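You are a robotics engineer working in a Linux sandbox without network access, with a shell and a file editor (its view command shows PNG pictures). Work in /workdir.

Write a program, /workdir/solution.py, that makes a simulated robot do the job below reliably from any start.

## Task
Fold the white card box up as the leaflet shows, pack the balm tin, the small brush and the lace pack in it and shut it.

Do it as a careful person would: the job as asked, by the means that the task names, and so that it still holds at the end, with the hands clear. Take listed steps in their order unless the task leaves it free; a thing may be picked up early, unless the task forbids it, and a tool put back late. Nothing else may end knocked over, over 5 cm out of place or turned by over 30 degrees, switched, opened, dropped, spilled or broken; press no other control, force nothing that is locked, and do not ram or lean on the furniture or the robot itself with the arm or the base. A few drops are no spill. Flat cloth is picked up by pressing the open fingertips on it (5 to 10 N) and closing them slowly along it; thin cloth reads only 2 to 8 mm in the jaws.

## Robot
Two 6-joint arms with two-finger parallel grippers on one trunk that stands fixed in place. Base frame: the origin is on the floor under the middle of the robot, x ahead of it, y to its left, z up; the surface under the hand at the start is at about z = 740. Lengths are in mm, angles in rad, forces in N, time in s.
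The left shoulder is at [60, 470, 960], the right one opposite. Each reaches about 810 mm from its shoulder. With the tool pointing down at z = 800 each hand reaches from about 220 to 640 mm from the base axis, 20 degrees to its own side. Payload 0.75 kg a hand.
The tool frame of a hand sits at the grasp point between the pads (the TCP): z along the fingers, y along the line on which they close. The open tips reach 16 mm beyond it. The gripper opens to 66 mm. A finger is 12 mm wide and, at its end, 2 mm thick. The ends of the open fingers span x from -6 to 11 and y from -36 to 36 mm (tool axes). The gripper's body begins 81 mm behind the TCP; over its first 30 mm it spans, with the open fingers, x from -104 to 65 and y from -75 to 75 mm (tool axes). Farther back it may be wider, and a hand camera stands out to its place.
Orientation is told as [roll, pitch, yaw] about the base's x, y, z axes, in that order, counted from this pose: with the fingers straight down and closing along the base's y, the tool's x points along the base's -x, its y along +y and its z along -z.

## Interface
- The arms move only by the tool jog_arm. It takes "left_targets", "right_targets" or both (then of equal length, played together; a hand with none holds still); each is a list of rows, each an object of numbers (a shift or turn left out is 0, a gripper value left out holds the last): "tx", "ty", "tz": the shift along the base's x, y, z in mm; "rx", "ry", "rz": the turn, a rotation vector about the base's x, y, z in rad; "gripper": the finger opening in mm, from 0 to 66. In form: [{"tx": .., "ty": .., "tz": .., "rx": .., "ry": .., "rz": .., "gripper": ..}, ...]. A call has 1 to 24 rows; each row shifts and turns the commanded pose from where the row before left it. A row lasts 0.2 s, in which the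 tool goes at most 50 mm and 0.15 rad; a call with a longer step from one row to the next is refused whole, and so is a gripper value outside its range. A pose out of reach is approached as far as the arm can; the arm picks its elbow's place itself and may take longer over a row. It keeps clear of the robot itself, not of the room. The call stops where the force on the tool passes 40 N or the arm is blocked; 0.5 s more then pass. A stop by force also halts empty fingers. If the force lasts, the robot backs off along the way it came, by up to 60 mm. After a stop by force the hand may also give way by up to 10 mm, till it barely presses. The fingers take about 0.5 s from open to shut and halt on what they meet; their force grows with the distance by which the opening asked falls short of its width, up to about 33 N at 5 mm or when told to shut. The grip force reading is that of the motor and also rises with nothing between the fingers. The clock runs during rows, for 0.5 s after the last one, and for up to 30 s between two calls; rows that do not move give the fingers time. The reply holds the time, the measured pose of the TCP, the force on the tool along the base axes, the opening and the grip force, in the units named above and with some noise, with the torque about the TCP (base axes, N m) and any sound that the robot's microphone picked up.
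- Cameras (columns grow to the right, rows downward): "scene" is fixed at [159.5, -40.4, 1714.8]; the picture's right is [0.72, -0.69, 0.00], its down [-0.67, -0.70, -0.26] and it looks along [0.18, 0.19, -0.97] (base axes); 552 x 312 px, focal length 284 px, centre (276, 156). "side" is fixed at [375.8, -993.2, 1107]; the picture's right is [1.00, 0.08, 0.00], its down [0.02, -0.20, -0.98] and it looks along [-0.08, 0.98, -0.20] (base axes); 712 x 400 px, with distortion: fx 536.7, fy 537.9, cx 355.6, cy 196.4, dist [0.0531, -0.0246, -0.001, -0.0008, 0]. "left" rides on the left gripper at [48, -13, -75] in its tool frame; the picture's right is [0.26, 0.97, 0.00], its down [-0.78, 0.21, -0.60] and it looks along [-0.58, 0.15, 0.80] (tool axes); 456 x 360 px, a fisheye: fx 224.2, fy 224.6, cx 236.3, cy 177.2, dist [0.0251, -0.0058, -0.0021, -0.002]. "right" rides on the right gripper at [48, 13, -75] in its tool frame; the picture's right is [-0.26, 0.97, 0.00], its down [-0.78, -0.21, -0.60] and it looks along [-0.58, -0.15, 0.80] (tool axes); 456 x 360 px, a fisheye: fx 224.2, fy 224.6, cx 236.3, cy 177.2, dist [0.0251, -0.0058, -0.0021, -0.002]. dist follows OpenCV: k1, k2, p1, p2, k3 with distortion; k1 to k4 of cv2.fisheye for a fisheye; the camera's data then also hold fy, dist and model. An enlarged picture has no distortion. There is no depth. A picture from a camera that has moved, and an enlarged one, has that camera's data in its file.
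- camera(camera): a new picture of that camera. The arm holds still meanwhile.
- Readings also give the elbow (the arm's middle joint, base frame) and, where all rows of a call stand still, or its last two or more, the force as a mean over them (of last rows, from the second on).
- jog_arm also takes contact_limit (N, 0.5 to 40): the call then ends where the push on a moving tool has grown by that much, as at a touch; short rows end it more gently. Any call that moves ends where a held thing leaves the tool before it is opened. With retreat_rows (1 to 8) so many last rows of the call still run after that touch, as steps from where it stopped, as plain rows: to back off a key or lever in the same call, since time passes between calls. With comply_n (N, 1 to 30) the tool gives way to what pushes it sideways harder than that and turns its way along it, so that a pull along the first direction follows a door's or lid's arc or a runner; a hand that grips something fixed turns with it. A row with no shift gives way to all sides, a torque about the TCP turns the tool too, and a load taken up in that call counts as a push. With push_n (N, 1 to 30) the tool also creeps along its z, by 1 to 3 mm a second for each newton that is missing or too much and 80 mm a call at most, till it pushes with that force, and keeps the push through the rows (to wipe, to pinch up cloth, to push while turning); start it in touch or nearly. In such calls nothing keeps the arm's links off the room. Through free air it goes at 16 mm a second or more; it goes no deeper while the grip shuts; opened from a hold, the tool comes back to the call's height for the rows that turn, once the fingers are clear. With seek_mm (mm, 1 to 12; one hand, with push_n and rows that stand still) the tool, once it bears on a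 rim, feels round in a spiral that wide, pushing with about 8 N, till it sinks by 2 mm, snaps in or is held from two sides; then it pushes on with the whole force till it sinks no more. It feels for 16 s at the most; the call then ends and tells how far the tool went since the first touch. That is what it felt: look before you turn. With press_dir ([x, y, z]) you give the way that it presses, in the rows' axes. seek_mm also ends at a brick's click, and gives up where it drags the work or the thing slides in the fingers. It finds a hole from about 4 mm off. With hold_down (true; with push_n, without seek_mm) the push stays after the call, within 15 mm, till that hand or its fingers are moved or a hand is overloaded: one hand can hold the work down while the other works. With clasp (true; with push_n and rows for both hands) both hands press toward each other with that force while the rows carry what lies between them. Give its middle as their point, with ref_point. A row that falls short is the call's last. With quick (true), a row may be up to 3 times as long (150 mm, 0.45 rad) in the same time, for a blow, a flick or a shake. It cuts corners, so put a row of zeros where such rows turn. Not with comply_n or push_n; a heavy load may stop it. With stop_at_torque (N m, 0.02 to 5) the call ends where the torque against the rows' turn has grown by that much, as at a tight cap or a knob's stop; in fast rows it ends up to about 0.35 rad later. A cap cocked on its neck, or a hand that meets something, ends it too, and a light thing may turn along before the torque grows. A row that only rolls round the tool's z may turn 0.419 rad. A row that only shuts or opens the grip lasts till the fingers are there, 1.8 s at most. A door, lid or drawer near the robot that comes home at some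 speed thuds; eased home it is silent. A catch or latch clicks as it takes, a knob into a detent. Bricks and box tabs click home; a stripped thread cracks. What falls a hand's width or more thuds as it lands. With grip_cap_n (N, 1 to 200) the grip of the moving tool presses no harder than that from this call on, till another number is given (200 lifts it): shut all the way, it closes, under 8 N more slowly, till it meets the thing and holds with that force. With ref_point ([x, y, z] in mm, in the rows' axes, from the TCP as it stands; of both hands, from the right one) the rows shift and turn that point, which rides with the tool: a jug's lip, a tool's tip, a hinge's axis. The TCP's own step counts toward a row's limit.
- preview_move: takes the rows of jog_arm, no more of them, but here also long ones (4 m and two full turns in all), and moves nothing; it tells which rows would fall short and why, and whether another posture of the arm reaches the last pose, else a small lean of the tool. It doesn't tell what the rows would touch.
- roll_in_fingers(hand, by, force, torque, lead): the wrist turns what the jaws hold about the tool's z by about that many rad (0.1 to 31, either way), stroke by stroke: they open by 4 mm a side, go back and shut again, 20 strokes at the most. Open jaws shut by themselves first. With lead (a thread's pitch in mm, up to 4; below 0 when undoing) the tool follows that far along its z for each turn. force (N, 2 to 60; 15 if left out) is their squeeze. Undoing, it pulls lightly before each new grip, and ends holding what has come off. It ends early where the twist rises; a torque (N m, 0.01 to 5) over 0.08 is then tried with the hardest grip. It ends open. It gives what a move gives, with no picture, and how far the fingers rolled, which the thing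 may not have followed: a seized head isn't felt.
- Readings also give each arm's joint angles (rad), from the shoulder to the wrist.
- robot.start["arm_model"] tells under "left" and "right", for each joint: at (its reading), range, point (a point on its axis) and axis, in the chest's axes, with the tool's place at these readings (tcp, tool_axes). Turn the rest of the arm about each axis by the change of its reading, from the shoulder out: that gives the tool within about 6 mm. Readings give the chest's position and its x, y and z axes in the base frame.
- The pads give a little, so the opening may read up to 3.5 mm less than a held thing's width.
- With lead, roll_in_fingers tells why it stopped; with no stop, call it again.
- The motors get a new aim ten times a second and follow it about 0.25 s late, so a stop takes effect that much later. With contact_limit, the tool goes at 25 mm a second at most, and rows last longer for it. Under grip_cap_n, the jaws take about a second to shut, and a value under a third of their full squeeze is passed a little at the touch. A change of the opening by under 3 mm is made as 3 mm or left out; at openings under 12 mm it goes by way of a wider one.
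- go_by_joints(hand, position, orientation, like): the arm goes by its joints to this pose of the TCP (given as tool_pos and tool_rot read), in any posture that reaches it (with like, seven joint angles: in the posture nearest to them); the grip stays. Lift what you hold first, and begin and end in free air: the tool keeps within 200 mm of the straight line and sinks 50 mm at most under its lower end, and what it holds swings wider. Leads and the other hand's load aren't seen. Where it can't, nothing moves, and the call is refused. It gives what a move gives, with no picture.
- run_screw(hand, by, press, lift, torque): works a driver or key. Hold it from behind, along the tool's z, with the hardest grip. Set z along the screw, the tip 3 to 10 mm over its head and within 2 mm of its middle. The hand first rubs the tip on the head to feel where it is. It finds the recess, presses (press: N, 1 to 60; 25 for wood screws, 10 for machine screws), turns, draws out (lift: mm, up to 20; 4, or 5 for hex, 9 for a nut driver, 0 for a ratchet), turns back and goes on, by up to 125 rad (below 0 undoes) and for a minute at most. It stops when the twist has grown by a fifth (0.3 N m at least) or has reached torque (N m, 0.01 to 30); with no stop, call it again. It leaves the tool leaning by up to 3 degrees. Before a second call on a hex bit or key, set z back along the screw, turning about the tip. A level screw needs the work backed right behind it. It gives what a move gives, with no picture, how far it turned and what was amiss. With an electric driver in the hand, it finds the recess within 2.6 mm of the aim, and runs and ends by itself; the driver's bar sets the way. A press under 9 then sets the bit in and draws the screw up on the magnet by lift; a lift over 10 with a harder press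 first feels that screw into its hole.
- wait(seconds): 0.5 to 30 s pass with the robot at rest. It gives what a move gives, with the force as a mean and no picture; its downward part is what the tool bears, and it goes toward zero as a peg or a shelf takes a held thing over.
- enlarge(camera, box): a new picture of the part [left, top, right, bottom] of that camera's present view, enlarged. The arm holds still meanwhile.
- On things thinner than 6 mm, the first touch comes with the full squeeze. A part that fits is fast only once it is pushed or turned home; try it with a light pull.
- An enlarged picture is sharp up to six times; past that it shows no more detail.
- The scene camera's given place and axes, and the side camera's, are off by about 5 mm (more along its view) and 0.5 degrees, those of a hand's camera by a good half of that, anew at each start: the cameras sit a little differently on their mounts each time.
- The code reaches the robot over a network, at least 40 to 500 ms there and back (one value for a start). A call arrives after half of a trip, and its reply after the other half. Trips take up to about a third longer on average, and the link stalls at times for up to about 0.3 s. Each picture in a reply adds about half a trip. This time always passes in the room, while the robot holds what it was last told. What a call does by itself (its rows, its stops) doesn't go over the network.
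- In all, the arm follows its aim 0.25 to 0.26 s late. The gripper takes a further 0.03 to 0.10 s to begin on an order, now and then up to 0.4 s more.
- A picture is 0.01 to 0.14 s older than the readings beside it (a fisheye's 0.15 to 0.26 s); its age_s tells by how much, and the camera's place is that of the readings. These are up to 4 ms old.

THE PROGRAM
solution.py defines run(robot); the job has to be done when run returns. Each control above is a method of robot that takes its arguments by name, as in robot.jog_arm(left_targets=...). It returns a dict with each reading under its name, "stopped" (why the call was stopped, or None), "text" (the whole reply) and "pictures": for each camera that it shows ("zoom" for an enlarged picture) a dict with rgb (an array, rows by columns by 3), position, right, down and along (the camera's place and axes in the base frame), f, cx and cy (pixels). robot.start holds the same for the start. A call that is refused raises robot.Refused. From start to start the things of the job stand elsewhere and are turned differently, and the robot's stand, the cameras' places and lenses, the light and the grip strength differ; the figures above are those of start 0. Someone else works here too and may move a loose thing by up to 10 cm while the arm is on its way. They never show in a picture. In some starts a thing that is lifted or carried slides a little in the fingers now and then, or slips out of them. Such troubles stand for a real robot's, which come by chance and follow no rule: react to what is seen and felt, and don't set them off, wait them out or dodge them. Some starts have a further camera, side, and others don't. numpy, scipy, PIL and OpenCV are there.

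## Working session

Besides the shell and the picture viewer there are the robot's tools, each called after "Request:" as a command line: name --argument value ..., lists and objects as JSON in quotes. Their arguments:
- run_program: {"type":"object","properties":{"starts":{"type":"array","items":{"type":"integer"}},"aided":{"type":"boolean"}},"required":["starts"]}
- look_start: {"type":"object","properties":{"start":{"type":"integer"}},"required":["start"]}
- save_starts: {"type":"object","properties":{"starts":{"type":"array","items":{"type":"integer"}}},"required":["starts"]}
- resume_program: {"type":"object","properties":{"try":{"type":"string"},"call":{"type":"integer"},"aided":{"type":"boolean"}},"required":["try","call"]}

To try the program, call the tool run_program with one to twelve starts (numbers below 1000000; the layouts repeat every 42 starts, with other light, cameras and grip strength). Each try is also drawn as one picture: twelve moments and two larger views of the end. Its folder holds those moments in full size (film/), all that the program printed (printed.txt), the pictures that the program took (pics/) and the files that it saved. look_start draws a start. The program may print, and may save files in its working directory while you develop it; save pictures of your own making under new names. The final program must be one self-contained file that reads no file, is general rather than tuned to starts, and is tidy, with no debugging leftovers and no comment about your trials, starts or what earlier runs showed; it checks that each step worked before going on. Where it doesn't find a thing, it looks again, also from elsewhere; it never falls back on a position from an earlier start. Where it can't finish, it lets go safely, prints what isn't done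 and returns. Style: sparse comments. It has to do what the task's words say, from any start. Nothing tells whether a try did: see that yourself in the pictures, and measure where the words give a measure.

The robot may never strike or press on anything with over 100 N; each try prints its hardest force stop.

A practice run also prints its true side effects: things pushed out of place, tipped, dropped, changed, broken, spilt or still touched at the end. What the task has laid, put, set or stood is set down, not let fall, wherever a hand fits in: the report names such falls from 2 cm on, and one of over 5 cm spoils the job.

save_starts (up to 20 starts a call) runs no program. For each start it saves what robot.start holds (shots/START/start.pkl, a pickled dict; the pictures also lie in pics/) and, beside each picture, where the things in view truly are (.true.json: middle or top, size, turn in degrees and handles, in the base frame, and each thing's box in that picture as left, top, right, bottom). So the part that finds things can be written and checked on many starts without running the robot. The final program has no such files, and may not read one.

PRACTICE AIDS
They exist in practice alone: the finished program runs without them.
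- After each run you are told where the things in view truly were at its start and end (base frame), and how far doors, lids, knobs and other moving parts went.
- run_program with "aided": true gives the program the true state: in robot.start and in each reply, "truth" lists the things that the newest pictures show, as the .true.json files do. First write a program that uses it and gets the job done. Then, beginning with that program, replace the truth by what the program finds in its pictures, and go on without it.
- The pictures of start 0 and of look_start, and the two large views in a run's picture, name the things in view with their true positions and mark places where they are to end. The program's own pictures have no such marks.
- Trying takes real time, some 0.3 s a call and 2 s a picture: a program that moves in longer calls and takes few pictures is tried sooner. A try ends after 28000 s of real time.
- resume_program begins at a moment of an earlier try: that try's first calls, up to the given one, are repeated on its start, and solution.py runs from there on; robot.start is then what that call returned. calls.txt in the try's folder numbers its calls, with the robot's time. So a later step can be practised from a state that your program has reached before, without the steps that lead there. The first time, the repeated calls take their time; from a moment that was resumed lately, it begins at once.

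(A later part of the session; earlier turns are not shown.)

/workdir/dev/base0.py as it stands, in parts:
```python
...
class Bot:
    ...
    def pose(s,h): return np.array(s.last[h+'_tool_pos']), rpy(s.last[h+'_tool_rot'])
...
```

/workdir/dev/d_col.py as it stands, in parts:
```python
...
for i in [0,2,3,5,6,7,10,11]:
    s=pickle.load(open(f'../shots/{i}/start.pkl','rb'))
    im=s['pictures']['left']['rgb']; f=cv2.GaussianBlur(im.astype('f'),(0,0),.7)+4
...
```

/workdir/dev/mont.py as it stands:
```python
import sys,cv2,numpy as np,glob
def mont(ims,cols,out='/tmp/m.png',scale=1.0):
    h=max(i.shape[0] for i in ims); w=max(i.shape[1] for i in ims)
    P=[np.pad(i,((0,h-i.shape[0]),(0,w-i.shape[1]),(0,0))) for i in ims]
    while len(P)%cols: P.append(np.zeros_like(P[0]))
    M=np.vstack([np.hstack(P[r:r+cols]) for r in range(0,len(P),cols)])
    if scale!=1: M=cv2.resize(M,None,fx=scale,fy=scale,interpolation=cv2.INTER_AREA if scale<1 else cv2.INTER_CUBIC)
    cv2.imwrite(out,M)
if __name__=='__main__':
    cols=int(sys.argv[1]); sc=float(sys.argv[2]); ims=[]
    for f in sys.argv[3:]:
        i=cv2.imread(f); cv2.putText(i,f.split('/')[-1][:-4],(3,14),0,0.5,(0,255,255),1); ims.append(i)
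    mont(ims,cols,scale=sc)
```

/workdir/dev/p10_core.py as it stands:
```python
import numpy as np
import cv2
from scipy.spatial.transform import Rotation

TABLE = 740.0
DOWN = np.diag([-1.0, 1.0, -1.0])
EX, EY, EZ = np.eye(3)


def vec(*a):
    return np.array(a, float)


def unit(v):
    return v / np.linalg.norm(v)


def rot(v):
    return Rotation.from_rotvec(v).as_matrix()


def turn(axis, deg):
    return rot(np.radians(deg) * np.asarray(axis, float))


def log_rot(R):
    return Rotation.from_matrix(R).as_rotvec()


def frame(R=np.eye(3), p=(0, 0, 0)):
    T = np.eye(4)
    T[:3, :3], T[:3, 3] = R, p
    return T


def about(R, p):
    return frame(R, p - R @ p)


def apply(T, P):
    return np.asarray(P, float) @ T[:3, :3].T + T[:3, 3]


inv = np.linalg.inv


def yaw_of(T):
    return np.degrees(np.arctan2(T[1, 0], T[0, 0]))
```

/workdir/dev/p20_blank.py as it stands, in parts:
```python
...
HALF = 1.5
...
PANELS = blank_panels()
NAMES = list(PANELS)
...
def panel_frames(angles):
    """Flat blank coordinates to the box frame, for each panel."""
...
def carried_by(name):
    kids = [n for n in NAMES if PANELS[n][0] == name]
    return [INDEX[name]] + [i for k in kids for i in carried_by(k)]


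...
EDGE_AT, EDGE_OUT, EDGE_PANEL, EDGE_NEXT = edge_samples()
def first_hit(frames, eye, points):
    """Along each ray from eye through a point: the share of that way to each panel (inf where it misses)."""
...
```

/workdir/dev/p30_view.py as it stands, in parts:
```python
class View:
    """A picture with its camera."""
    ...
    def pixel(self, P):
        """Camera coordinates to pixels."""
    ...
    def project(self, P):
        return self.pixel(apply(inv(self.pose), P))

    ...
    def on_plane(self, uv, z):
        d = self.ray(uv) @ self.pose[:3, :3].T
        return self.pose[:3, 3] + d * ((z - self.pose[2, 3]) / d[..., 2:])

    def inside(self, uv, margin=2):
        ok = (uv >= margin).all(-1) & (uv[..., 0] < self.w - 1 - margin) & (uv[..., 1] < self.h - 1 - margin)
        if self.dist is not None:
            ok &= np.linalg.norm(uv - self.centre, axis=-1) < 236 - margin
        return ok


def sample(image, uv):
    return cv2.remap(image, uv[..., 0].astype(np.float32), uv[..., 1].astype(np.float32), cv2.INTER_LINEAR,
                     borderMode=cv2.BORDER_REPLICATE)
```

View /tmp/m.png

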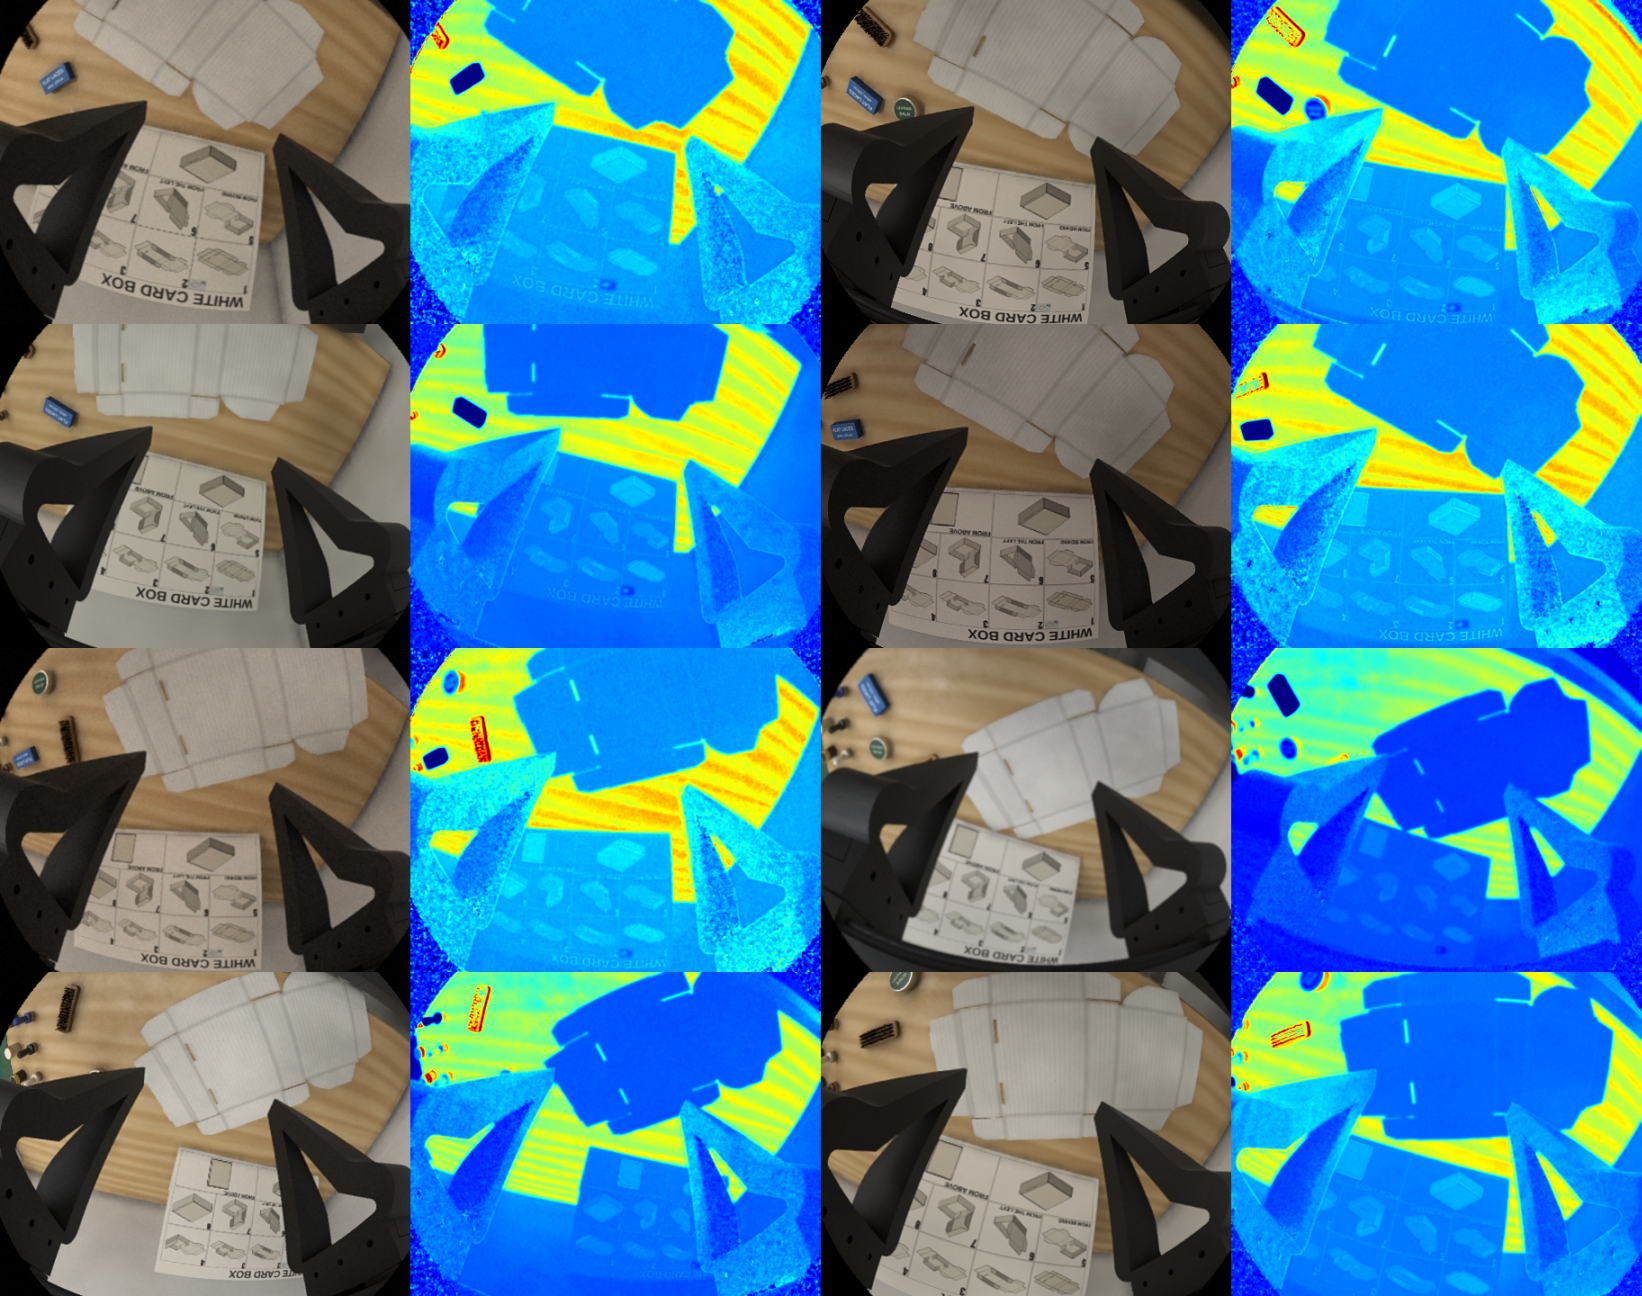

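```bash
cd /workdir/dev; cat > t_fit0.py <<'E'
def features(view):
    f = cv2.GaussianBlur(view.rgb.astype(np.float32), (0, 0), 0.6)
    grey = f.mean(-1)
    warm = (f[..., 0] - f[..., 2]) / (grey + 6)
    level = np.percentile(grey, 85)
    dark = cv2.morphologyEx((grey < 0.42 * level).astype(np.uint8), cv2.MORPH_OPEN, np.ones((7, 7), np.uint8))
    dark = cv2.dilate(dark, np.ones((5, 5), np.uint8))
    return np.dstack([warm, np.log(grey + 10), dark.astype(np.float32)])

def visible_edges(view, cam_in_box, angles):
    F = panel_frames(angles)
    eye = cam_in_box[:3,3]
    M = np.array([F[n] for n in NAMES])[EDGE_PANEL]
    P = np.einsum('nij,nj->ni', M[:, :3, :3], EDGE_AT) + M[:, :3, 3]
    N = np.einsum('nij,nj->ni', M[:, :3, :3], EDGE_OUT)
    up = M[:, :3, 2]
    facing = ((eye - P) * up).sum(1)
    P = P + up * (HALF * np.sign(facing))[:, None]
    hits = first_hit(F, eye, P - 1.0 * N)
    hits[EDGE_PANEL, np.arange(len(P))] = np.inf
    dist=np.linalg.norm(eye-P,axis=1)
    keep = (hits.min(0) > 1 - 1.0/dist) & (abs(facing)/dist>0.15) & (EDGE_NEXT==255)
    behind = first_hit(F, eye, P + 4.5 * N)
    behind[EDGE_PANEL, np.arange(len(P))] = np.inf
    return P[keep], N[keep], np.cross(up,N)[keep], EDGE_PANEL[keep], np.isfinite(behind.min(0))[keep], F, keep

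def fit_view(view, box, angles, free=(), pivot=None, sig=(8,8,8,.06,.06,.06), sched=(24,16,10,6,4,3,3), draw=None):
    """box: box->world; returns corrected camera pose"""
    feat = features(view); angles=dict(angles); a0=dict(angles)
    cam = view.pose.copy(); pivot = cam[:3,3] if pivot is None else pivot
    x = np.zeros(6+len(free)); S=np.array(list(sig)+[25]*len(free),float)
    for L in sched:
        cam = frame(p=x[:3]) @ about(rot(x[3:6]), pivot) @ view.pose
        for k,n in enumerate(free): angles[n]=a0.get(n,0)+x[6+k]
        P,N,T,pan,oncard,F,keep = visible_edges(view, inv(box)@cam, angles)
        C = inv(cam)@box; Pc=apply(C,P)
        uv = view.pixel(Pc)
        J = np.stack([(view.pixel(Pc+0.01*e)-uv)/0.01 for e in np.eye(3)],-1)
        t = np.einsum('nij,nj->ni',J,T@C[:3,:3].T); o=np.einsum('nij,nj->ni',J,N@C[:3,:3].T)
        n = np.stack([t[:,1],-t[:,0]],1); n/=np.linalg.norm(n,axis=1)[:,None]+1e-9; n*=np.sign((n*o).sum(1))[:,None]
        ok = view.inside(uv,4)&(Pc[:,2]>10)
        if L>6: ok&=~oncard
        ks=np.arange(-L-2,L+2.01,0.5)
        tt=np.stack([-n[:,1],n[:,0]],1)
        prof=sum(sample(feat,uv[:,None]+ks[None,:,None]*n[:,None]+d*tt[:,None]) for d in (-1.5,0,1.5))/3
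        d=prof[:,6:]-prof[:,:-6]; kk=ks[3:-3]
        score=np.where(oncard[:,None],0,np.maximum(d[...,0],0))+0.7*np.maximum(-d[...,1],0)
        bad=(prof[:,6:,2]+prof[:,:-6,2])>0.1
        score=np.where(bad,0,score)
        w=score*np.exp(-0.5*(kk/(0.8*L))**2)
        j=w.argmax(1); r=np.arange(len(j))
        for _ in range(3):
            j=np.clip(j,1,len(kk)-2); j=j+(score[r,j+1]>score[r,j])*1-(score[r,j-1]>np.maximum(score[r,j],score[r,j+1]))*1
        j=np.clip(j,1,len(kk)-2); a,b,c=score[r,j-1],score[r,j],score[r,j+1]
        off=kk[j]+0.5*np.clip(0.5*(a-c)/np.minimum(a-2*b+c,-1e-6),-1,1)
        ok&=(b>0.15)&(a>0)&(c>0)
        g=np.einsum('ni,nij->nj',n,J)@cam[:3,:3].T
        Pw=apply(box,P)
        A=[-g, -np.cross(Pw-pivot-x[:3],g)]
        for nm in free:
            Fw=box@F[nm]; ax=Fw[:3,:3]@vec(*PANELS[nm][2],0); p=apply(Fw,vec(*PANELS[nm][1],0))
            A.append((np.isin(pan,carried_by(nm))*(np.cross(ax,Pw-p)*g).sum(1)*np.pi/180)[:,None])
        A=np.hstack(A)[ok]; y=off[ok]; dx=np.zeros_like(x)
        for it in range(6):
            e=y-A@dx; s=max(0.6,L/(2+1.5*it)); W=1/(1+(e/s)**2)**2/ (s*s*4)
            H=A.T@(A*W[:,None])+np.diag(S**-2.0)
            dx=np.linalg.solve(H,A.T@(W*y)-x/S**2)
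        x=x+dx
    cam = frame(p=x[:3]) @ about(rot(x[3:6]), pivot) @ view.pose
    for k,nm in enumerate(free): angles[nm]=a0.get(nm,0)+x[6+k]
    e=y-A@dx
    if draw is not None:
        im=cv2.resize(view.rgb[:,:,::-1],None,fx=2,fy=2,interpolation=cv2.INTER_CUBIC)
        for p,k in zip(uv,ok):
            if abs(p).max()<2000: cv2.circle(im,tuple(np.round((p*2+.5)).astype(int)),1,(0,0,255) if k else (255,0,0),-1)
        draw.append(im)
    return cam,angles,dict(n=len(e),inl=int((abs(e)<1).sum()),rms=float(np.sqrt(np.mean(e[abs(e)<2]**2))),cov=np.linalg.inv(H),idx=np.where(keep)[0][ok],e=e,scale=(n*o).sum(1)[ok])
E
cat > d1.py <<'E'
import pickle,sys,time
for f in ['p10_core.py','p20_blank.py','p30_view.py','t_fit0.py']: exec(open(f).read())
from mont import mont
np.set_printoptions(precision=2,suppress=True,linewidth=200)
L=pickle.load(open('../runs/004_start9/log.pkl','rb'))
box=frame(turn(EZ,15),[471,230,741.5]); D=[]
for tag,r in L:
    if 'left' in r.get('pictures',{}) or tag.startswith('zoom left'):
        v=View(r['pictures'].get('left') or r['pictures']['zoom']); T=frame(Rotation.from_euler('xyz',r['left_tool_rot']).as_matrix()@DOWN,r['left_tool_pos'])
        t0=time.time()
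        cam,_,q=fit_view(v,box,{},pivot=T[:3,3],draw=D)
        E=cam@inv(v.pose); Tt=E@T
        print(tag,T[:3,3],np.array(r['left_joint angles'])[[0,1,3,4,5,6]],'dp',Tt[:3,3]-T[:3,3],'dr',np.degrees(log_rot(E[:3,:3])),q['n'],q['inl'],round(q['rms'],2),round(time.time()-t0,2))
mont([D[i] for i in (0,1,2,8,9,12)],3,scale=.66)
E
python3 d1.py
```

```text
start [402.9 285.  997.7] [0.5  0.13 1.62 0.   1.41 0.49] dp [-0.87  0.9  -3.23] dr [ 1.65 -0.73 -3.6 ] 434 421 0.36 0.13
cam  [402.5 253.1 919.4] [0.56 0.24 1.73 0.   1.17 0.56] dp [ 0.73  1.37 -3.46] dr [ 1.53 -0.67 -3.93] 456 424 0.49 0.14
cam  [422.  258.4 880.5] [0.44 0.6  1.36 0.18 1.59 0.41] dp [-0.68  1.66 -4.23] dr [ 0.4  -0.39 -3.61] 469 452 0.46 0.15
zoom left  [422.  258.4 880.5] [0.44 0.6  1.36 0.18 1.59 0.41] dp [-0.27  0.36 -4.11] dr [ 0.75 -0.12 -3.59] 114 113 0.34 0.15
zoom left  [422.  258.4 880.5] [0.44 0.6  1.36 0.18 1.59 0.41] dp [ 0.86  1.23 -2.4 ] dr [ 0.13 -0.04 -3.49] 158 156 0.28 0.15
zoom left  [422.  258.4 880.5] [0.44 0.6  1.36 0.18 1.59 0.41] dp [-1.69  1.04 -0.75] dr [ 0.8   0.12 -3.14] 114 101 0.48 0.15
zoom left  [422.  258.4 880.5] [0.44 0.6  1.36 0.18 1.59 0.41] dp [ 0.25  0.7  -3.76] dr [ 0.4  -0.2  -3.46] 97 97 0.24 0.15
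zoom left  [422.  258.4 880.5] [0.44 0.6  1.36 0.18 1.59 0.41] dp [ 0.19  0.93 -4.01] dr [ 0.63 -0.18 -3.28] 191 171 0.56 0.15
cam  [434.9 136.9 838.9] [ 0.73  0.65  1.35 -0.    1.14  0.72] dp [ 1.27  1.33 -3.86] dr [ 1.4  -0.91 -3.94] 275 259 0.49 0.15
cam  [371.8 368.4 841.5] [0.31 0.17 2.16 0.   0.81 0.31] dp [ 0.86  0.3  -2.49] dr [ 1.11  0.14 -4.41] 307 282 0.46 0.15
cam  [529.6 161.4 799.8] [ 0.58  0.93  0.95 -0.01  1.26  0.58] dp [ 1.71  1.77 -2.5 ] dr [ 1.32 -0.19 -3.85] 113 113 0.24 0.15
cam  [468.3 395.2 799.9] [0.18 0.48 1.82 0.01 0.85 0.18] dp [ 0.36 -1.1  -2.84] dr [ 1.41  0.09 -4.25] 137 123 0.56 0.14
cam  [506.1  86.7 766.6] [ 0.71  1.16  0.61 -0.    1.4   2.29] dp [-0.55  2.91 -1.78] dr [ 1.85 -1.17 -3.44] 158 146 0.58 0.12
cam  [511.2  81.9 785.1] [ 0.72  1.16  0.55 -0.02  1.44  3.06] dp [-2.46  2.58 -2.35] dr [ 2.16 -0.94 -3.16] 298 288 0.43 0.14
cam  [511.1  83.8 781.8] [ 0.71  1.16  0.56 -0.02  1.44  3.06] dp [-2.35  2.67 -2.69] dr [ 2.26 -0.94 -3.14] 358 338 0.43 0.13
cam  [470.1 230.8 841.2] [0.53 0.56 1.5  0.   1.08 2.09] dp [-0.39  3.86 -2.36] dr [ 1.73 -0.47 -3.96] 282 281 0.23 0.13
cam  [393.5 207.8 774. ] [0.66 0.56 1.79 0.01 0.8  0.65] dp [ 1.19  0.75 -2.9 ] dr [ 1.03 -0.25 -4.36] 219 212 0.3 0.13
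```

View /tmp/m.png

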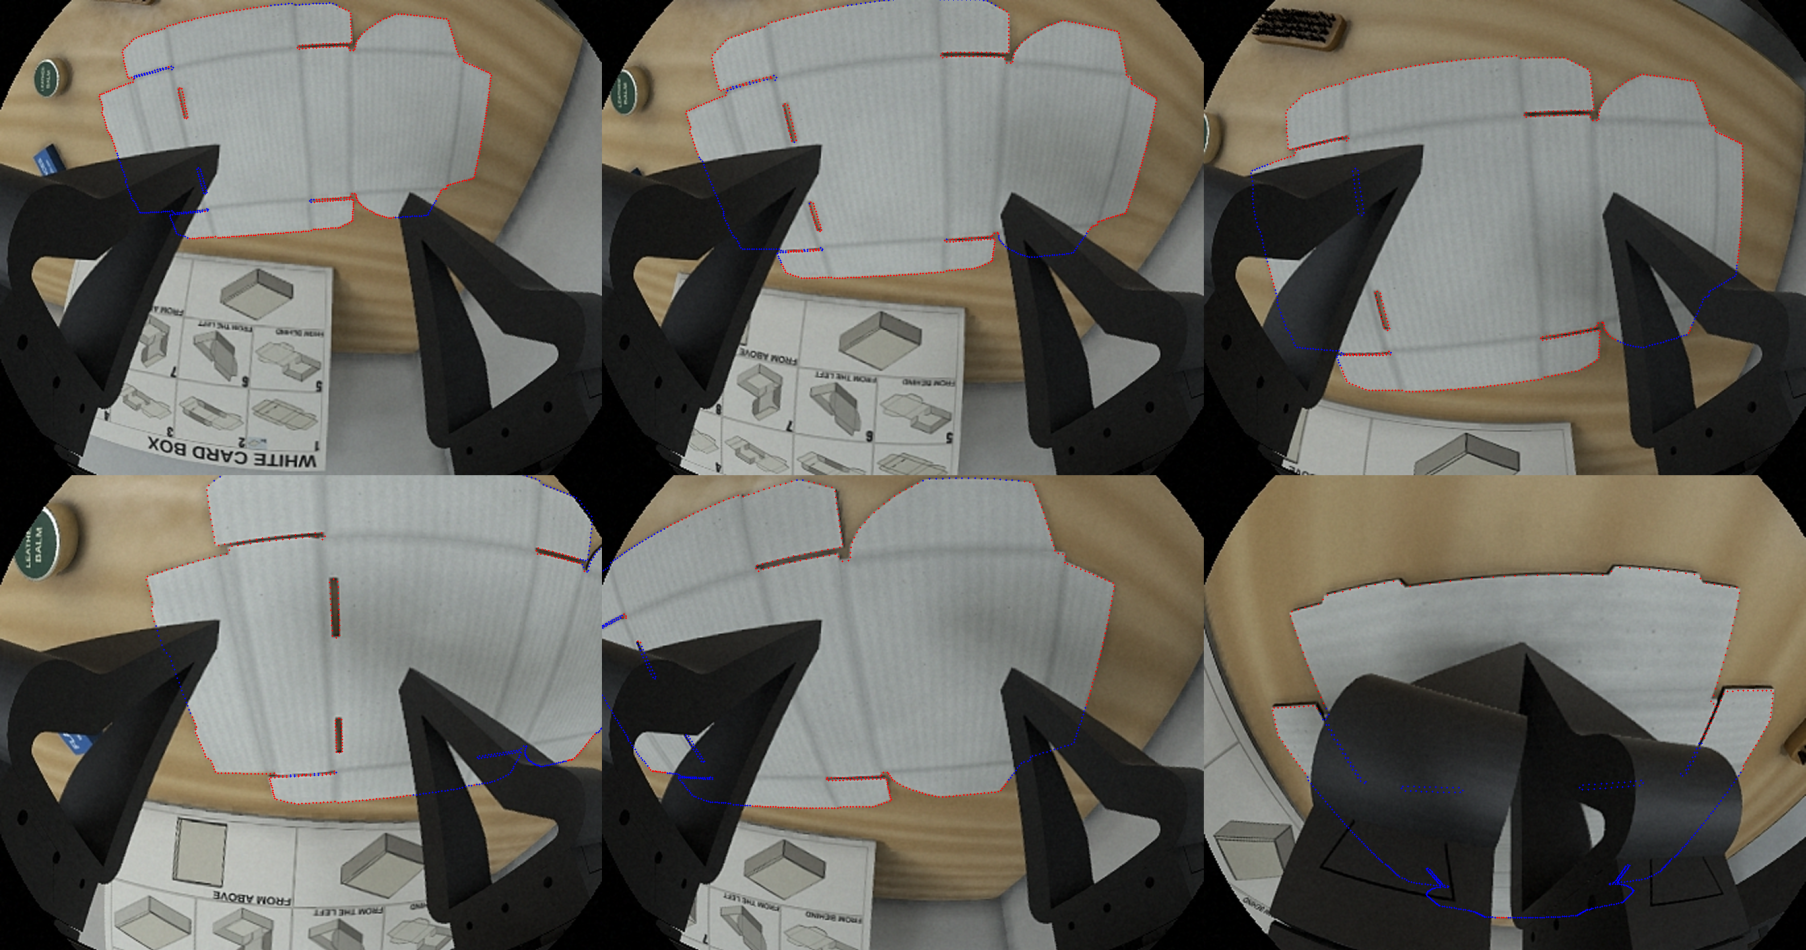

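```bash
cd /workdir/dev; cat > d2.py <<'E'
import pickle,sys,time
for f in ['p10_core.py','p20_blank.py','p30_view.py']: exec(open(f).read())
from mont import mont
ims=[]
for i in map(int,sys.argv[1:]):
    s=pickle.load(open(f'../shots/{i}/start.pkl','rb')); v=View(s['pictures']['scene'])
    S=0.45
    ys,xs=np.meshgrid(np.arange(750,-550,-1/S),np.arange(950,50,-1/S))
    im=sample(v.rgb,v.project(np.stack([xs,ys,0*xs+740],-1)))[:,:,::-1].copy()
    for y in range(-500,750,100): cv2.line(im,(int((750-y)*S),0),(int((750-y)*S),999),(255,255,0) if y==0 else (90,90,0),1); cv2.putText(im,str(y),(int((750-y)*S),10),0,.35,(0,255,255))
    for x in range(100,950,100): cv2.line(im,(0,int((950-x)*S)),(999,int((950-x)*S)),(90,90,0),1); cv2.putText(im,str(x),(0,int((950-x)*S)),0,.35,(0,255,255))
    pl=v.on_plane(v.project(np.array([[170,590,833],[170,-500,833.]])),740)
    cv2.line(im,*[(int((750-p[1])*S),int((950-p[0])*S)) for p in pl],(0,0,255))
    cv2.putText(im,str(i),(40,40),0,1,(0,0,255),2)
    ims.append(im)
mont(ims,3)
E
python3 d2.py 3 4 7 9 12 27 28 31 39
```

```text
(no output)
```

View /tmp/m.png

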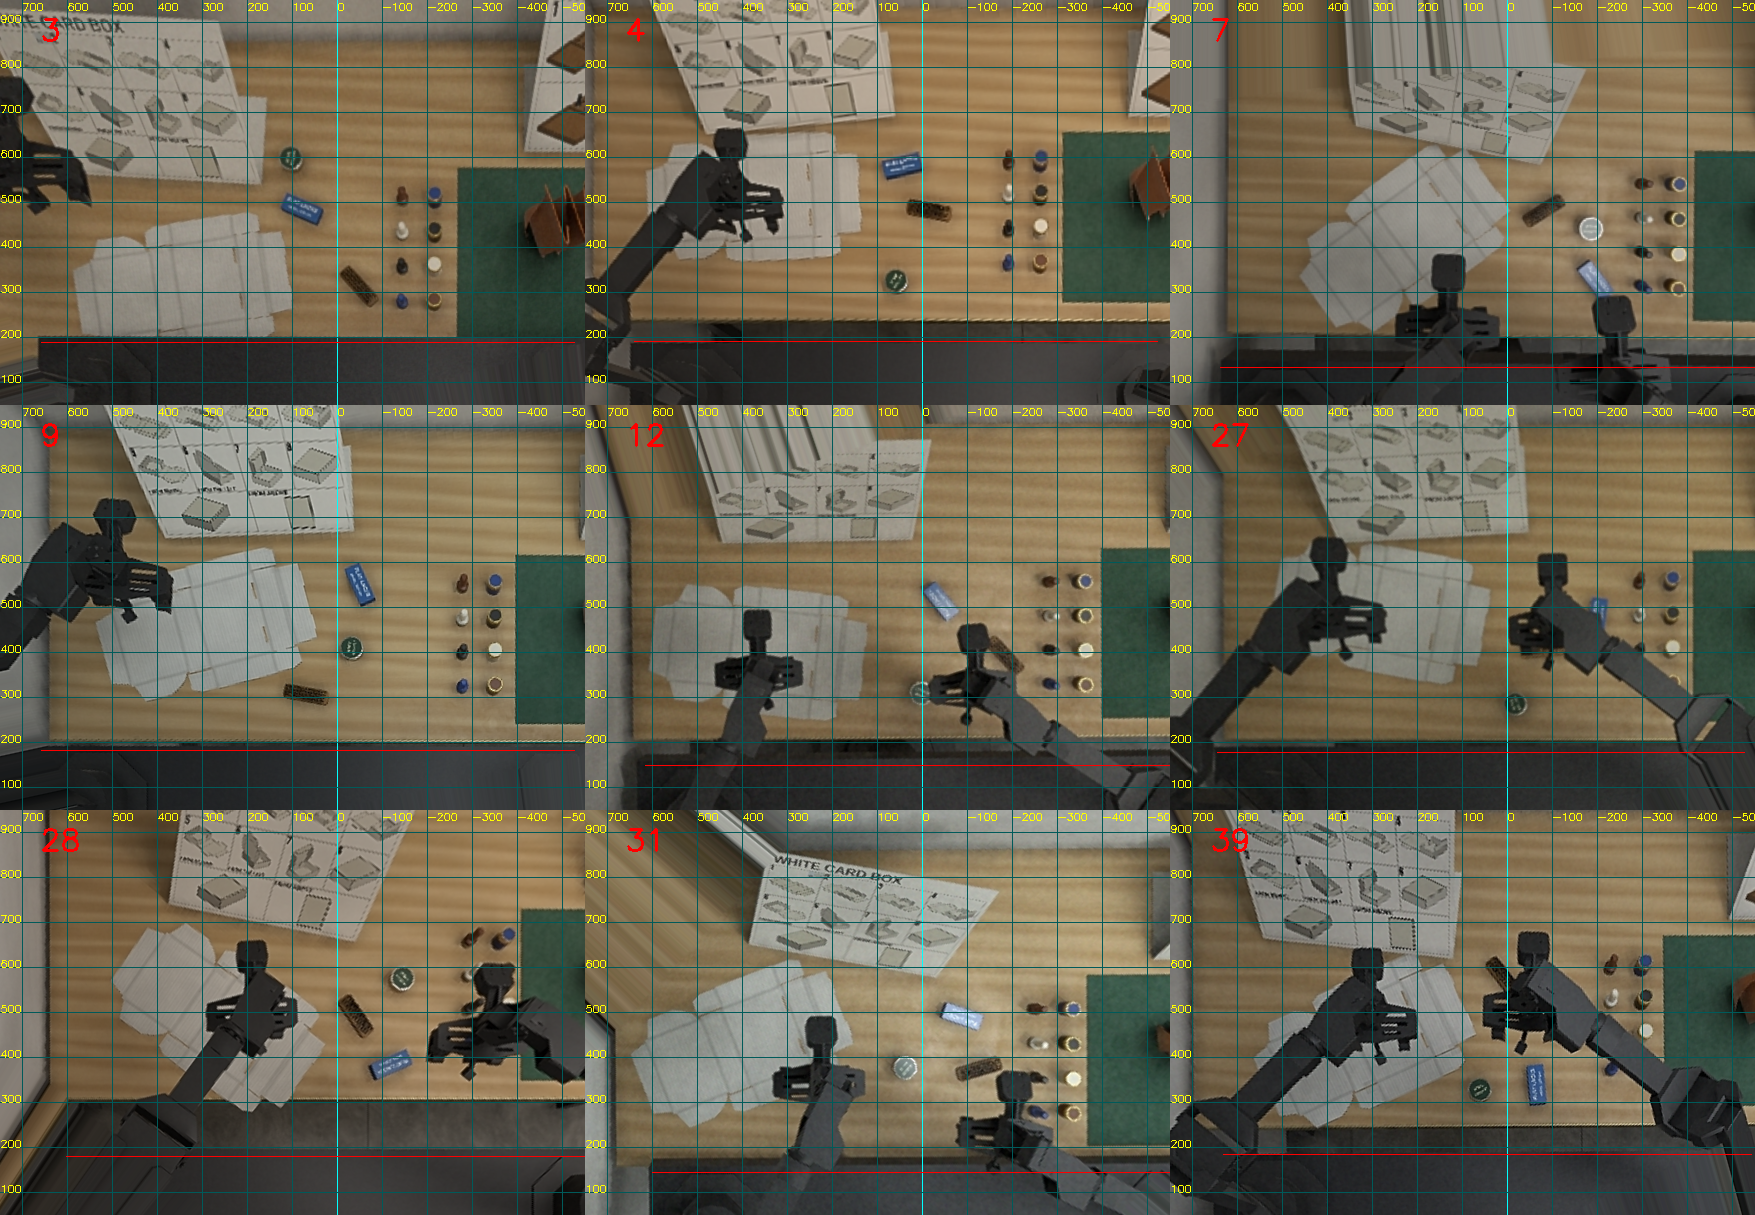

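```bash
cd /workdir/dev; cat > p15_kin.py <<'E'
SHOULDER = {"left": vec(60, 470, 960), "right": vec(60, -470, 960)}
HANDED = {"left": -1.0, "right": 1.0}
JOINT_LOW = vec(-3.05, -1.81, 0.035, -3.05, -1.83, -3.05)
JOINT_HIGH = vec(3.05, 1.22, 3.10, 3.05, 2.19, 3.05)
UPPER_ARM, FOREARM, WRIST = vec(60, 0, 300), 300.0, 199.7
FLANGE = np.array([[0, 0, 1.0], [0, 1, 0], [-1, 0, 0]])


def chain(hand, q):
    """The tool's frame, with each joint's axis and a point on it."""
    s = HANDED[hand]
    R, p, axes, points = np.eye(3), SHOULDER[hand], [], []
    for axis, angle, link in ((s * EZ, q[0], 0 * EX), (EY, q[1], UPPER_ARM), (EY, q[2] - np.pi / 2, FOREARM * EX),
                              (s * EX, q[3], 0 * EX), (EY, q[4], WRIST * EX), (s * EX, q[5], 0 * EX)):
        axes.append(R @ axis)
        points.append(p)
        R = R @ rot(axis * angle)
        p = p + R @ link
    return frame(R @ FLANGE, p), np.array(axes), np.array(points)


def jacobian(hand, q):
    T, axes, points = chain(hand, q)
    return np.vstack([np.cross(axes, T[:3, 3] - points).T, axes.T])


def joints_for(hand, T, near=None):
    """Elbow-up joint angles for a tool frame (None if out of reach), continuous with near if given."""
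    s, upper = HANDED[hand], np.linalg.norm(UPPER_ARM)
    w = T[:3, 3] - WRIST * T[:3, 2] - SHOULDER[hand]
    d = np.linalg.norm(w)
    if not 60 < d < upper + FOREARM:
        return None
    lean = np.arctan2(np.hypot(w[0], w[1]), w[2]) - np.arccos((upper ** 2 + d * d - FOREARM ** 2) / (2 * upper * d))
    bend = np.pi - np.arccos((upper ** 2 + FOREARM ** 2 - d * d) / (2 * upper * FOREARM))
    kink = np.arctan2(UPPER_ARM[0], UPPER_ARM[2])
    q = vec(s * np.arctan2(w[1], w[0]), lean - kink, bend + kink, 0, 0, 0)
    M = (rot(s * q[0] * EZ) @ rot((q[1] + q[2] - np.pi / 2) * EY)).T @ T[:3, :3] @ FLANGE.T
    q[3:] = s * np.arctan2(M[1, 0], -M[2, 0]), np.arccos(np.clip(M[0, 0], -1, 1)), s * np.arctan2(M[0, 1], M[0, 2])
    if near is not None:
        q[3::2] += 2 * np.pi * np.round((near[3::2] - q[3::2]) / (2 * np.pi))
    return q


E
cat > d3.py <<'E'
import pickle,sys,time
for f in ['p10_core.py','p15_kin.py']: exec(open(f).read())
np.set_printoptions(precision=3,suppress=True,linewidth=200)
L=pickle.load(open('../runs/004_start9/log.pkl','rb'))
for tag,r in L[::9]:
  for h in ['left','right']:
    T=frame(Rotation.from_euler('xyz',r[h+'_tool_rot']).as_matrix()@DOWN,r[h+'_tool_pos']); q=np.array(r[h+'_joint angles'])[[0,1,3,4,5,6]]
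    F=chain(h,q)[0]; print(h,F[:3,3]-T[:3,3],log_rot(F[:3,:3]@T[:3,:3].T),joints_for(h,T)-q)
E
python3 d3.py
cat > t_bot0.py <<'E'
import pickle
np.set_printoptions(precision=1, suppress=True, linewidth=200)
LOG=[]
def save(): pickle.dump(LOG,open('log.pkl','wb'))
SHORT={'white card box '+k:v for k,v in {'back wall':'back','lid':'lid','lid flap':'flap','front wall':'front','wall top':'top','inner wall':'inner','left side':'sideL','right side':'sideR','left front ear':'fearL','right front ear':'fearR','left back ear':'bearL','right back ear':'bearR','left lid wing':'wingL','right lid wing':'wingR'}.items()}
class Bot:
    def __init__(s, robot):
        s.r=robot; s.last=dict(robot.start); s.ang={}; s.E={h:(np.zeros(3),np.eye(3)) for h in HANDED}; s.box=None; s.things={}
        s.upd(robot.start,'start')
    def upd(s, rep, tag='', **k):
        s.last.update({k:v for k,v in rep.items() if k!='pictures'})
        for t in rep.get('truth') or []:
            s.things[t['name']]=t
            if t['name'] in SHORT: s.ang[SHORT[t['name']]]=t['now']
            if t['name']=='white card box': s.box=frame(turn(EZ,t['yaw']),[*t['centre'][:2],741.5]); s.tb=(t['centre'],t['yaw'],t['tilt'])
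        LOG.append((tag,dict(s.last,pictures=rep.get('pictures',{}),**k))); return rep
    def read(s,h): return frame(Rotation.from_euler('xyz',s.last[h+'_tool_rot']).as_matrix()@DOWN,s.last[h+'_tool_pos'])
    def pose(s,h):
        T=s.read(h); return frame(T[:3,:3]@s.E[h][1],T[:3,3]+s.E[h][0])
    def rows(s,A,B,g=None,v=40,w=0.14,n=None):
        dp=B[:3,3]-A[:3,3]; dr=log_rot(B[:3,:3]@A[:3,:3].T)
        n=n or max(1,int(np.ceil(max(np.linalg.norm(dp)/v,np.linalg.norm(dr)/w))))
        row=dict(zip(['tx','ty','tz','rx','ry','rz'],[float(x)/n for x in [*dp,*dr]]))
        if g is not None: row['gripper']=float(g)
        return [dict(row) for _ in range(n)]
    def jog(s,h,rows,**k):
        for i in range(0,len(rows),24):
            rep=s.upd(s.r.jog_arm(**{h+'_targets':rows[i:i+24]},**k),'jog',rows=rows[i:i+24],hand=h,kw=k)
            if rep['stopped']: print('STOP',rep['stopped']); break
        return rep
    def goto(s,h,T,g=None,it=1,v=40,**k):
        for i in range(it): rep=s.jog(h,s.rows(s.pose(h),T,g,v),**k)
        return rep
    def cam(s,c): return s.upd(s.r.camera(camera=c),'cam')
    def zoom(s,c,box): return s.upd(s.r.enlarge(camera=c,box=[int(x) for x in box]),'zoom '+c)
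    def watch(s,c,P,half=60):
        v=View(LOG0[c]); u=v.project(np.array(P)); a=v.w/v.h
        x=np.clip(u[0]-half*a,0,v.w-2*half*a); y=np.clip(u[1]-half,0,v.h-2*half)
        return s.zoom(c,[x,y,x+2*half*a,y+2*half])
    def calib(s,h,free=()):
        v=View(s.cam(h)['pictures'][h]); T=s.read(h)
        cam,a,q=fit_view(v,s.box,s.ang,free,pivot=T[:3,3])
        Tt=cam@inv(v.pose)@T; s.E[h]=(Tt[:3,3]-T[:3,3],T[:3,:3].T@Tt[:3,:3])
        print('calib',s.E[h][0],np.degrees(log_rot(s.E[h][1])),q['n'],q['inl'])
    def say(s,h,tag=''):
        T=inv(s.box)@s.pose(h)
        print(f"#{len(LOG)-1} {tag} t{s.last['t']} tip",apply(T,[0,0,16]),'w',s.last[h+'_width'],'gf',s.last[h+'_grasp_force'],'F',s.last[h+'_ft_force'],s.tb,{k:v for k,v in s.ang.items() if abs(v)>1})
LOG0={}
def hand_at(box,tip,close,lean=0,pitch=0,off=0):
    """close: box-frame heading of tool y; lean>0: the wrist leans toward tool +y; off: tool-y place of the point put at tip"""
    R=turn(EZ,close-90)@turn(EX,-lean)@turn(EY,pitch)@DOWN
    return box@frame(R,np.array(tip,float)-R@vec(0,off,16))
E
cat > e2.py <<'E'
def run(robot):
    b=Bot(robot); LOG0.update(robot.start['pictures']); h='left'; B=b.box.copy()
    # tool y along box +x; inner finger at +y
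    b.goto(h,hand_at(B,[-114,0,60],0),66,it=2); b.calib(h)
    b.watch('side',b.pose(h)[:3,3]+[0,0,60],55)
    b.goto(h,hand_at(B,[-114,0,8],0),66,it=2); b.say(h)
    for k in range(8):
        b.jog(h,[{'tz':-2}]); b.say(h,'down')
    b.watch('side',apply(B,[-114,0,20]),34); b.cam(h)
    for g in (62,58,54,50):
        b.jog(h,[{'gripper':g}]); b.watch('side',apply(B,[-114,0,20]),34); b.say(h,'close')
    for k in range(4):
        T=b.pose(h); piv=apply(T,[0,25,16])
        b.jog(h,b.rows(T,about(turn(B[:3,1],8),piv)@T,n=2)); b.watch('side',apply(B,[-114,0,20]),34); b.say(h,'tilt')
    b.cam(h)
    for g in (40,30,20,10):
        b.jog(h,[{'gripper':g}]); b.watch('side',apply(B,[-114,0,20]),34); b.say(h,'close')
    b.cam(h)
    b.jog(h,[{'gripper':66}]); b.watch('side',apply(B,[-114,0,20]),34); b.say(h,'open')
    save()
E
cat > mk0.sh <<'E'
cd /workdir/dev; cat p10_core.py p15_kin.py p20_blank.py p30_view.py t_fit0.py t_bot0.py $1 > ../solution.py
E
sh mk0.sh e2.py
```

```text
left [ 0.049 -0.577 -0.278] [-0.     0.001 -0.002] [-0.001 -0.002  0.001 -0.    -0.     0.001]
right [-0.246 -0.435  0.111] [ 0.     0.001 -0.001] [ 0.001 -0.     0.001  0.    -0.001  0.   ]
left [ 0.284 -0.476 -0.239] [-0.002  0.002 -0.001] [ 0.    -0.003  0.003 -0.002 -0.002  0.002]
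right [-0.174 -0.246  0.012] [-0.001  0.001  0.001] [-0.    -0.     0.     0.002 -0.001  0.   ]
left [-0.286 -0.315 -0.744] [ 0.002  0.001 -0.001] [-0.001 -0.002  0.002  0.001 -0.001 -0.   ]
right [-0.174 -0.146  0.012] [-0.001  0.001  0.001] [-0.    -0.     0.     0.002 -0.001 -0.   ]
left [-0.108 -0.007 -0.412] [-0.001  0.002 -0.001] [ 0.    -0.001  0.001 -0.001 -0.001  0.002]
right [-0.424 -0.576 -0.088] [-0.001  0.001  0.002] [ 0.001 -0.    -0.     0.002 -0.     0.002]
left [ 0.043 -0.269 -0.376] [-0.002 -0.001 -0.001] [ 0.     0.002 -0.004 -0.001  0.005  0.001]
right [-0.142 -0.151 -0.086] [0.    0.    0.001] [ 0.001 -0.     0.    -0.    -0.     0.002]
left [ 0.394 -0.437  0.883] [-0.001 -0.002 -0.001] [-0.001  0.     0.003 -0.    -0.001  0.001]
right [-0.142 -0.151 -0.086] [0.001 0.002 0.002] [ 0.001 -0.002  0.002  0.    -0.003  0.003]
```

Request:
run_program --starts '[9]' --aided true

```text
start 9: the program ran to its end; ended at 41 s after 44 calls; force stops 0; side effects: kit box left side is still touched; picture: runs/005_start9/film.png
truly, at the start (base frame, mm): white card box middle [471.0, 230.0, 741.0], turned 15.0 degrees; balm tin middle [405.0, -40.0, 750.0], turned 173.0 degrees; white card box inside top [471.0, 232.0, 743.0], turned 15.0 degrees; small brush middle [304.0, 63.0, 750.0], turned -100.0 degrees; lace pack middle [547.0, -58.0, 749.0], turned -156.0 degrees; white card box back wall middle [447.0, 323.0, 741.0], turned to -0.0 degrees (shut 90.0, open 0.0); white card box left back ear middle [335.0, 293.0, 741.0], turned to 0.0 degrees (shut 90.0, open 0.0); white card box left side middle [359.0, 200.0, 741.0], turned to 0.0 degrees (shut 90.0, open 0.0); white card box lid middle [423.0, 411.0, 741.0], turned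 to -0.0 degrees (shut 90.0, open 0.0); white card box left lid wing middle [321.0, 387.0, 741.0], turned to 0.0 degrees (shut 90.0, open 0.0); white card box right back ear middle [559.0, 352.0, 741.0], turned to 0.0 degrees (shut 90.0, open 0.0); white card box front wall middle [496.0, 137.0, 741.0], turned to -0.0 degrees (shut 90.0, open 0.0); white card box left front ear middle [384.0, 106.0, 741.0], turned to -0.0 degrees (shut 90.0, open 0.0); white card box right side middle [584.0, 260.0, 741.0], turned to 0.0 degrees (shut 90.0, open 0.0); white card box right lid wing middle [525.0, 441.0, 741.0], turned to 0.0 degrees (shut 90.0, open 0.0); white card box wall top middle [503.0, 110.0, 741.0], turned to -0.0 degrees (shut 90.0, open 0.0)
truly, at the end (base frame, mm): white card box middle [477.0, 226.0, 741.0], turned 14.0 degrees; balm tin middle [405.0, -40.0, 750.0], turned 173.0 degrees; white card box inside top [477.0, 228.0, 743.0], turned 14.0 degrees; small brush middle [304.0, 63.0, 750.0], turned -100.0 degrees; lace pack middle [547.0, -58.0, 749.0], turned -156.0 degrees; white card box left side middle [365.0, 197.0, 741.0], turned to 0.1 degrees (shut 90.0, open 0.0); white card box left back ear middle [341.0, 290.0, 742.0], turned to 1.2 degrees (shut 90.0, open 0.0); white card box left front ear middle [389.0, 103.0, 742.0], turned to 1.3 degrees (shut 90.0, open 0.0); white card box back wall middle [454.0, 319.0, 742.0], turned to 0.1 degrees (shut 90.0, open 0.0); white card box front wall middle [501.0, 133.0, 742.0], turned to 0.7 degrees (shut 90.0, open 0.0); white card box wall top middle [508.0, 106.0, 742.0], turned to -0.0 degrees (shut 90.0, open 0.0); white card box left lid wing middle [328.0, 384.0, 742.0], turned to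 0.1 degrees (shut 90.0, open 0.0); white card box inner wall middle [515.0, 79.0, 742.0], turned to -0.0 degrees (shut 90.0, open 0.0); white card box lid middle [431.0, 407.0, 742.0], turned to -0.0 degrees (shut 90.0, open 0.0); white card box right side middle [590.0, 255.0, 742.0], turned to -0.0 degrees (shut 90.0, open 0.0); white card box right back ear middle [566.0, 347.0, 742.0], turned to 0.1 degrees (shut 90.0, open 0.0)
truly, parts that move: white card box back wall turns from 90 (shut) to 0 (open) degrees: -0 at the start, -0 to 0.6 on the way, 0.1 at the end; white card box left back ear turns from 90 (shut) to 0 (open) degrees: 0 at the start, 0 to 1.2 on the way, 1.2 at the end; white card box left side turns from 90 (shut) to 0 (open) degrees: 0 at the start, -0.2 to 0.5 on the way, 0.1 at the end; white card box lid turns from 90 (shut) to 0 (open) degrees: -0 at the start, -0.7 to -0 on the way, -0 at the end; white card box left lid wing turns from 90 (shut) to 0 (open) degrees: 0 at the start, 0 to 0.1 on the way, 0.1 at the end; white card box right back ear turns from 90 (shut) to 0 (open) degrees: 0 at the start, 0 to 0.1 on the way, 0.1 at the end; white card box front wall turns from 90 (shut) to 0 (open) degrees: -0 at the start, -0 to 0.7 on the way, 0.7 at the end; white card box left front ear turns from 90 (shut) to 0 (open) degrees: -0 at the start, -0 to 2 on the way, 1.3 at the end
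) {}
#8 down t8.7 tip [-114.1    1.1    3.8] w 66.0 gf 0.0 F [1.1, -0.2, 2.7] ([471.0, 230.0, 741.0], 15.0, 0) {}
#9 down t9.7 tip [-114.3    1.5    2.8] w 66.0 gf 0.0 F [1.6, -1.2, 3.4] ([471.0, 230.0, 741.0], 15.0, 0) {}
#10 down t10.6 tip [-114.7    2.3    0.3] w 66.0 gf 0.0 F [0.4, -0.4, 3.1] ([471.0, 230.0, 741.0], 15.0, 0) {}
#11 down t11.6 tip [-114.9    2.6   -1.7] w 66.0 gf 0.0 F [-0.4, -0.4, 4.0] ([471.0, 230.0, 741.0], 15.0, 0) {}
#12 down t12.6 tip [-114.8    2.4   -1.8] w 65.8 gf 0.1 F [-3.3, 3.0, 10.0] ([471.0, 230.0, 741.0], 15.0, 0) {}
#13 down t13.5 tip [-114.6    2.2   -1.9] w 65.6 gf 0.0 F [-5.2, 3.9, 14.7] ([471.0, 230.0, 741.0], 15.0, 0) {}
#14 down t14.6 tip [-114.1    2.1   -2.4] w 65.4 gf 0.1 F [-7.0, 5.5, 20.4] ([471.0, 230.0, 741.0], 15.0, 0) {}
#18 close t16.7 tip [-112.4    1.6   -2.5] w 61.7 gf 0.0 F [-7.7, 6.0, 19.3] ([471.0, 230.0, 741.0], 15.0, 0) {}
#20 close t18.0 tip [-111.4    2.5   -2.2] w 59.4 gf 5.0 F [-4.8, 5.5, 18.0] ([471.0, 229.0, 741.0], 15.0, 0) {}
#22 close t24.1 tip [-111.2    2.3   -2.2] w 59.0 gf 16.2 F [-4.7, 3.6, 17.9] ([471.0, 229.0, 741.0], 15.0, 0) {}
#24 close t25.6 tip [-113.8    1.    -2.2] w 49.2 gf 0.8 F [-3.9, 2.2, 18.0] ([473.0, 230.0, 742.0], 15.0, 0) {'bearL': 1.2, 'fearL': 2.0}
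#26 tilt t27.1 tip [-113.1    0.6    1.4] w 48.5 gf 0.0 F [-5.8, 4.4, 16.4] ([473.0, 230.0, 741.0], 15.0, 0) {'bearL': 1.2, 'fearL': 1.3}
#28 tilt t28.6 tip [-112.2   -0.2    5. ] w 48.5 gf 0.1 F [-3.0, 2.4, 14.9] ([473.0, 230.0, 741.0], 15.0, 0) {'bearL': 1.2, 'fearL': 1.3}
#30 tilt t30.1 tip [-110.6   -0.5    8.4] w 48.4 gf 0.0 F [-2.7, 2.8, 13.7] ([473.0, 230.0, 741.0], 15.0, 0) {'bearL': 1.2, 'fearL': 1.3}
#32 tilt t31.7 tip [-108.7   -1.1   11.8] w 48.4 gf 0.0 F [-1.0, 1.3, 12.6] ([473.0, 230.0, 741.0], 15.0, 0) {'bearL': 1.2, 'fearL': 1.3}
#35 close t33.5 tip [-106.    -0.3   10.2] w 39.8 gf 0.1 F [0.8, 0.9, 8.1] ([470.0, 229.0, 741.0], 15.0, 0) {'bearL': 1.2, 'fearL': 1.2}
#37 close t35.0 tip [-105.     0.3    7.5] w 29.8 gf 0.1 F [-1.0, 0.7, 6.1] ([468.0, 229.0, 741.0], 15.0, 0) {'bearL': 1.2, 'fearL': 1.2}
#39 close t36.6 tip [-105.7   -0.1    5.2] w 19.7 gf 0.0 F [0.6, 0.9, 3.0] ([468.0, 229.0, 741.0], 14.0, 0) {'bearL': 1.2, 'fearL': 1.2}
#41 close t38.1 tip [-105.1   -0.2    5. ] w 9.4 gf 0.1 F [1.0, -0.3, 1.6] ([467.0, 229.0, 741.0], 14.0, 0) {'bearL': 1.2, 'fearL': 1.2}
#44 open t40.6 tip [-123.4   -0.2   16.3] w 62.6 gf 0.0 F [-8.4, 3.7, 23.6] ([477.0, 226.0, 741.0], 14.0, 0) {'bearL': 1.2, 'fearL': 1.3}
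```

```bash
cd /workdir; head -5 runs/005_start9/printed.txt; P=runs/005_start9/pics; ls $P/*.png | sed 's/.*\///' | tr '\n' ' '; python3 dev/mont.py 3 0.85 $(ls $P/*.png | tail -n +6 | sed -n '1p;2p;3p;5p;7p;9p;11p;12p;18p')
```

```text
calib [-0.2 -1.9 -4.4] [-0.6  1.3  4.2] 189 187
#6  t6.8 tip [-113.8    0.8    6.7] w 66.0 gf 0.1 F [1.1, -2.0, 1.9] ([471.0, 230.0, 741.0], 15.0, 0) {}
#7 down t7.8 tip [-114.     0.9    5.7] w 66.0 gf 0.1 F [1.9, -2.3, 2.5] ([471.0, 230.0, 741.0], 15.0, 0) {}
#8 down t8.7 tip [-114.1    1.1    3.8] w 66.0 gf 0.0 F [1.1, -0.2, 2.7] ([471.0, 230.0, 741.0], 15.0, 0) {}
#9 down t9.7 tip [-114.3    1.5    2.8] w 66.0 gf 0.0 F [1.6, -1.2, 3.4] ([471.0, 230.0, 741.0], 15.0, 0) {}
000_left.png 000_right.png 000_scene.png 000_side.png 003_left.png 004_zoom.png 017_zoom.png 018_left.png 021_zoom.png 023_zoom.png 026_zoom.png 028_zoom.png 030_zoom.png 032_zoom.png 035_zoom.png 037_zoom.png 038_left.png 040_zoom.png 042_zoom.png 045_zoom.png 047_zoom.png 048_left.png 051_zoom.png 
```

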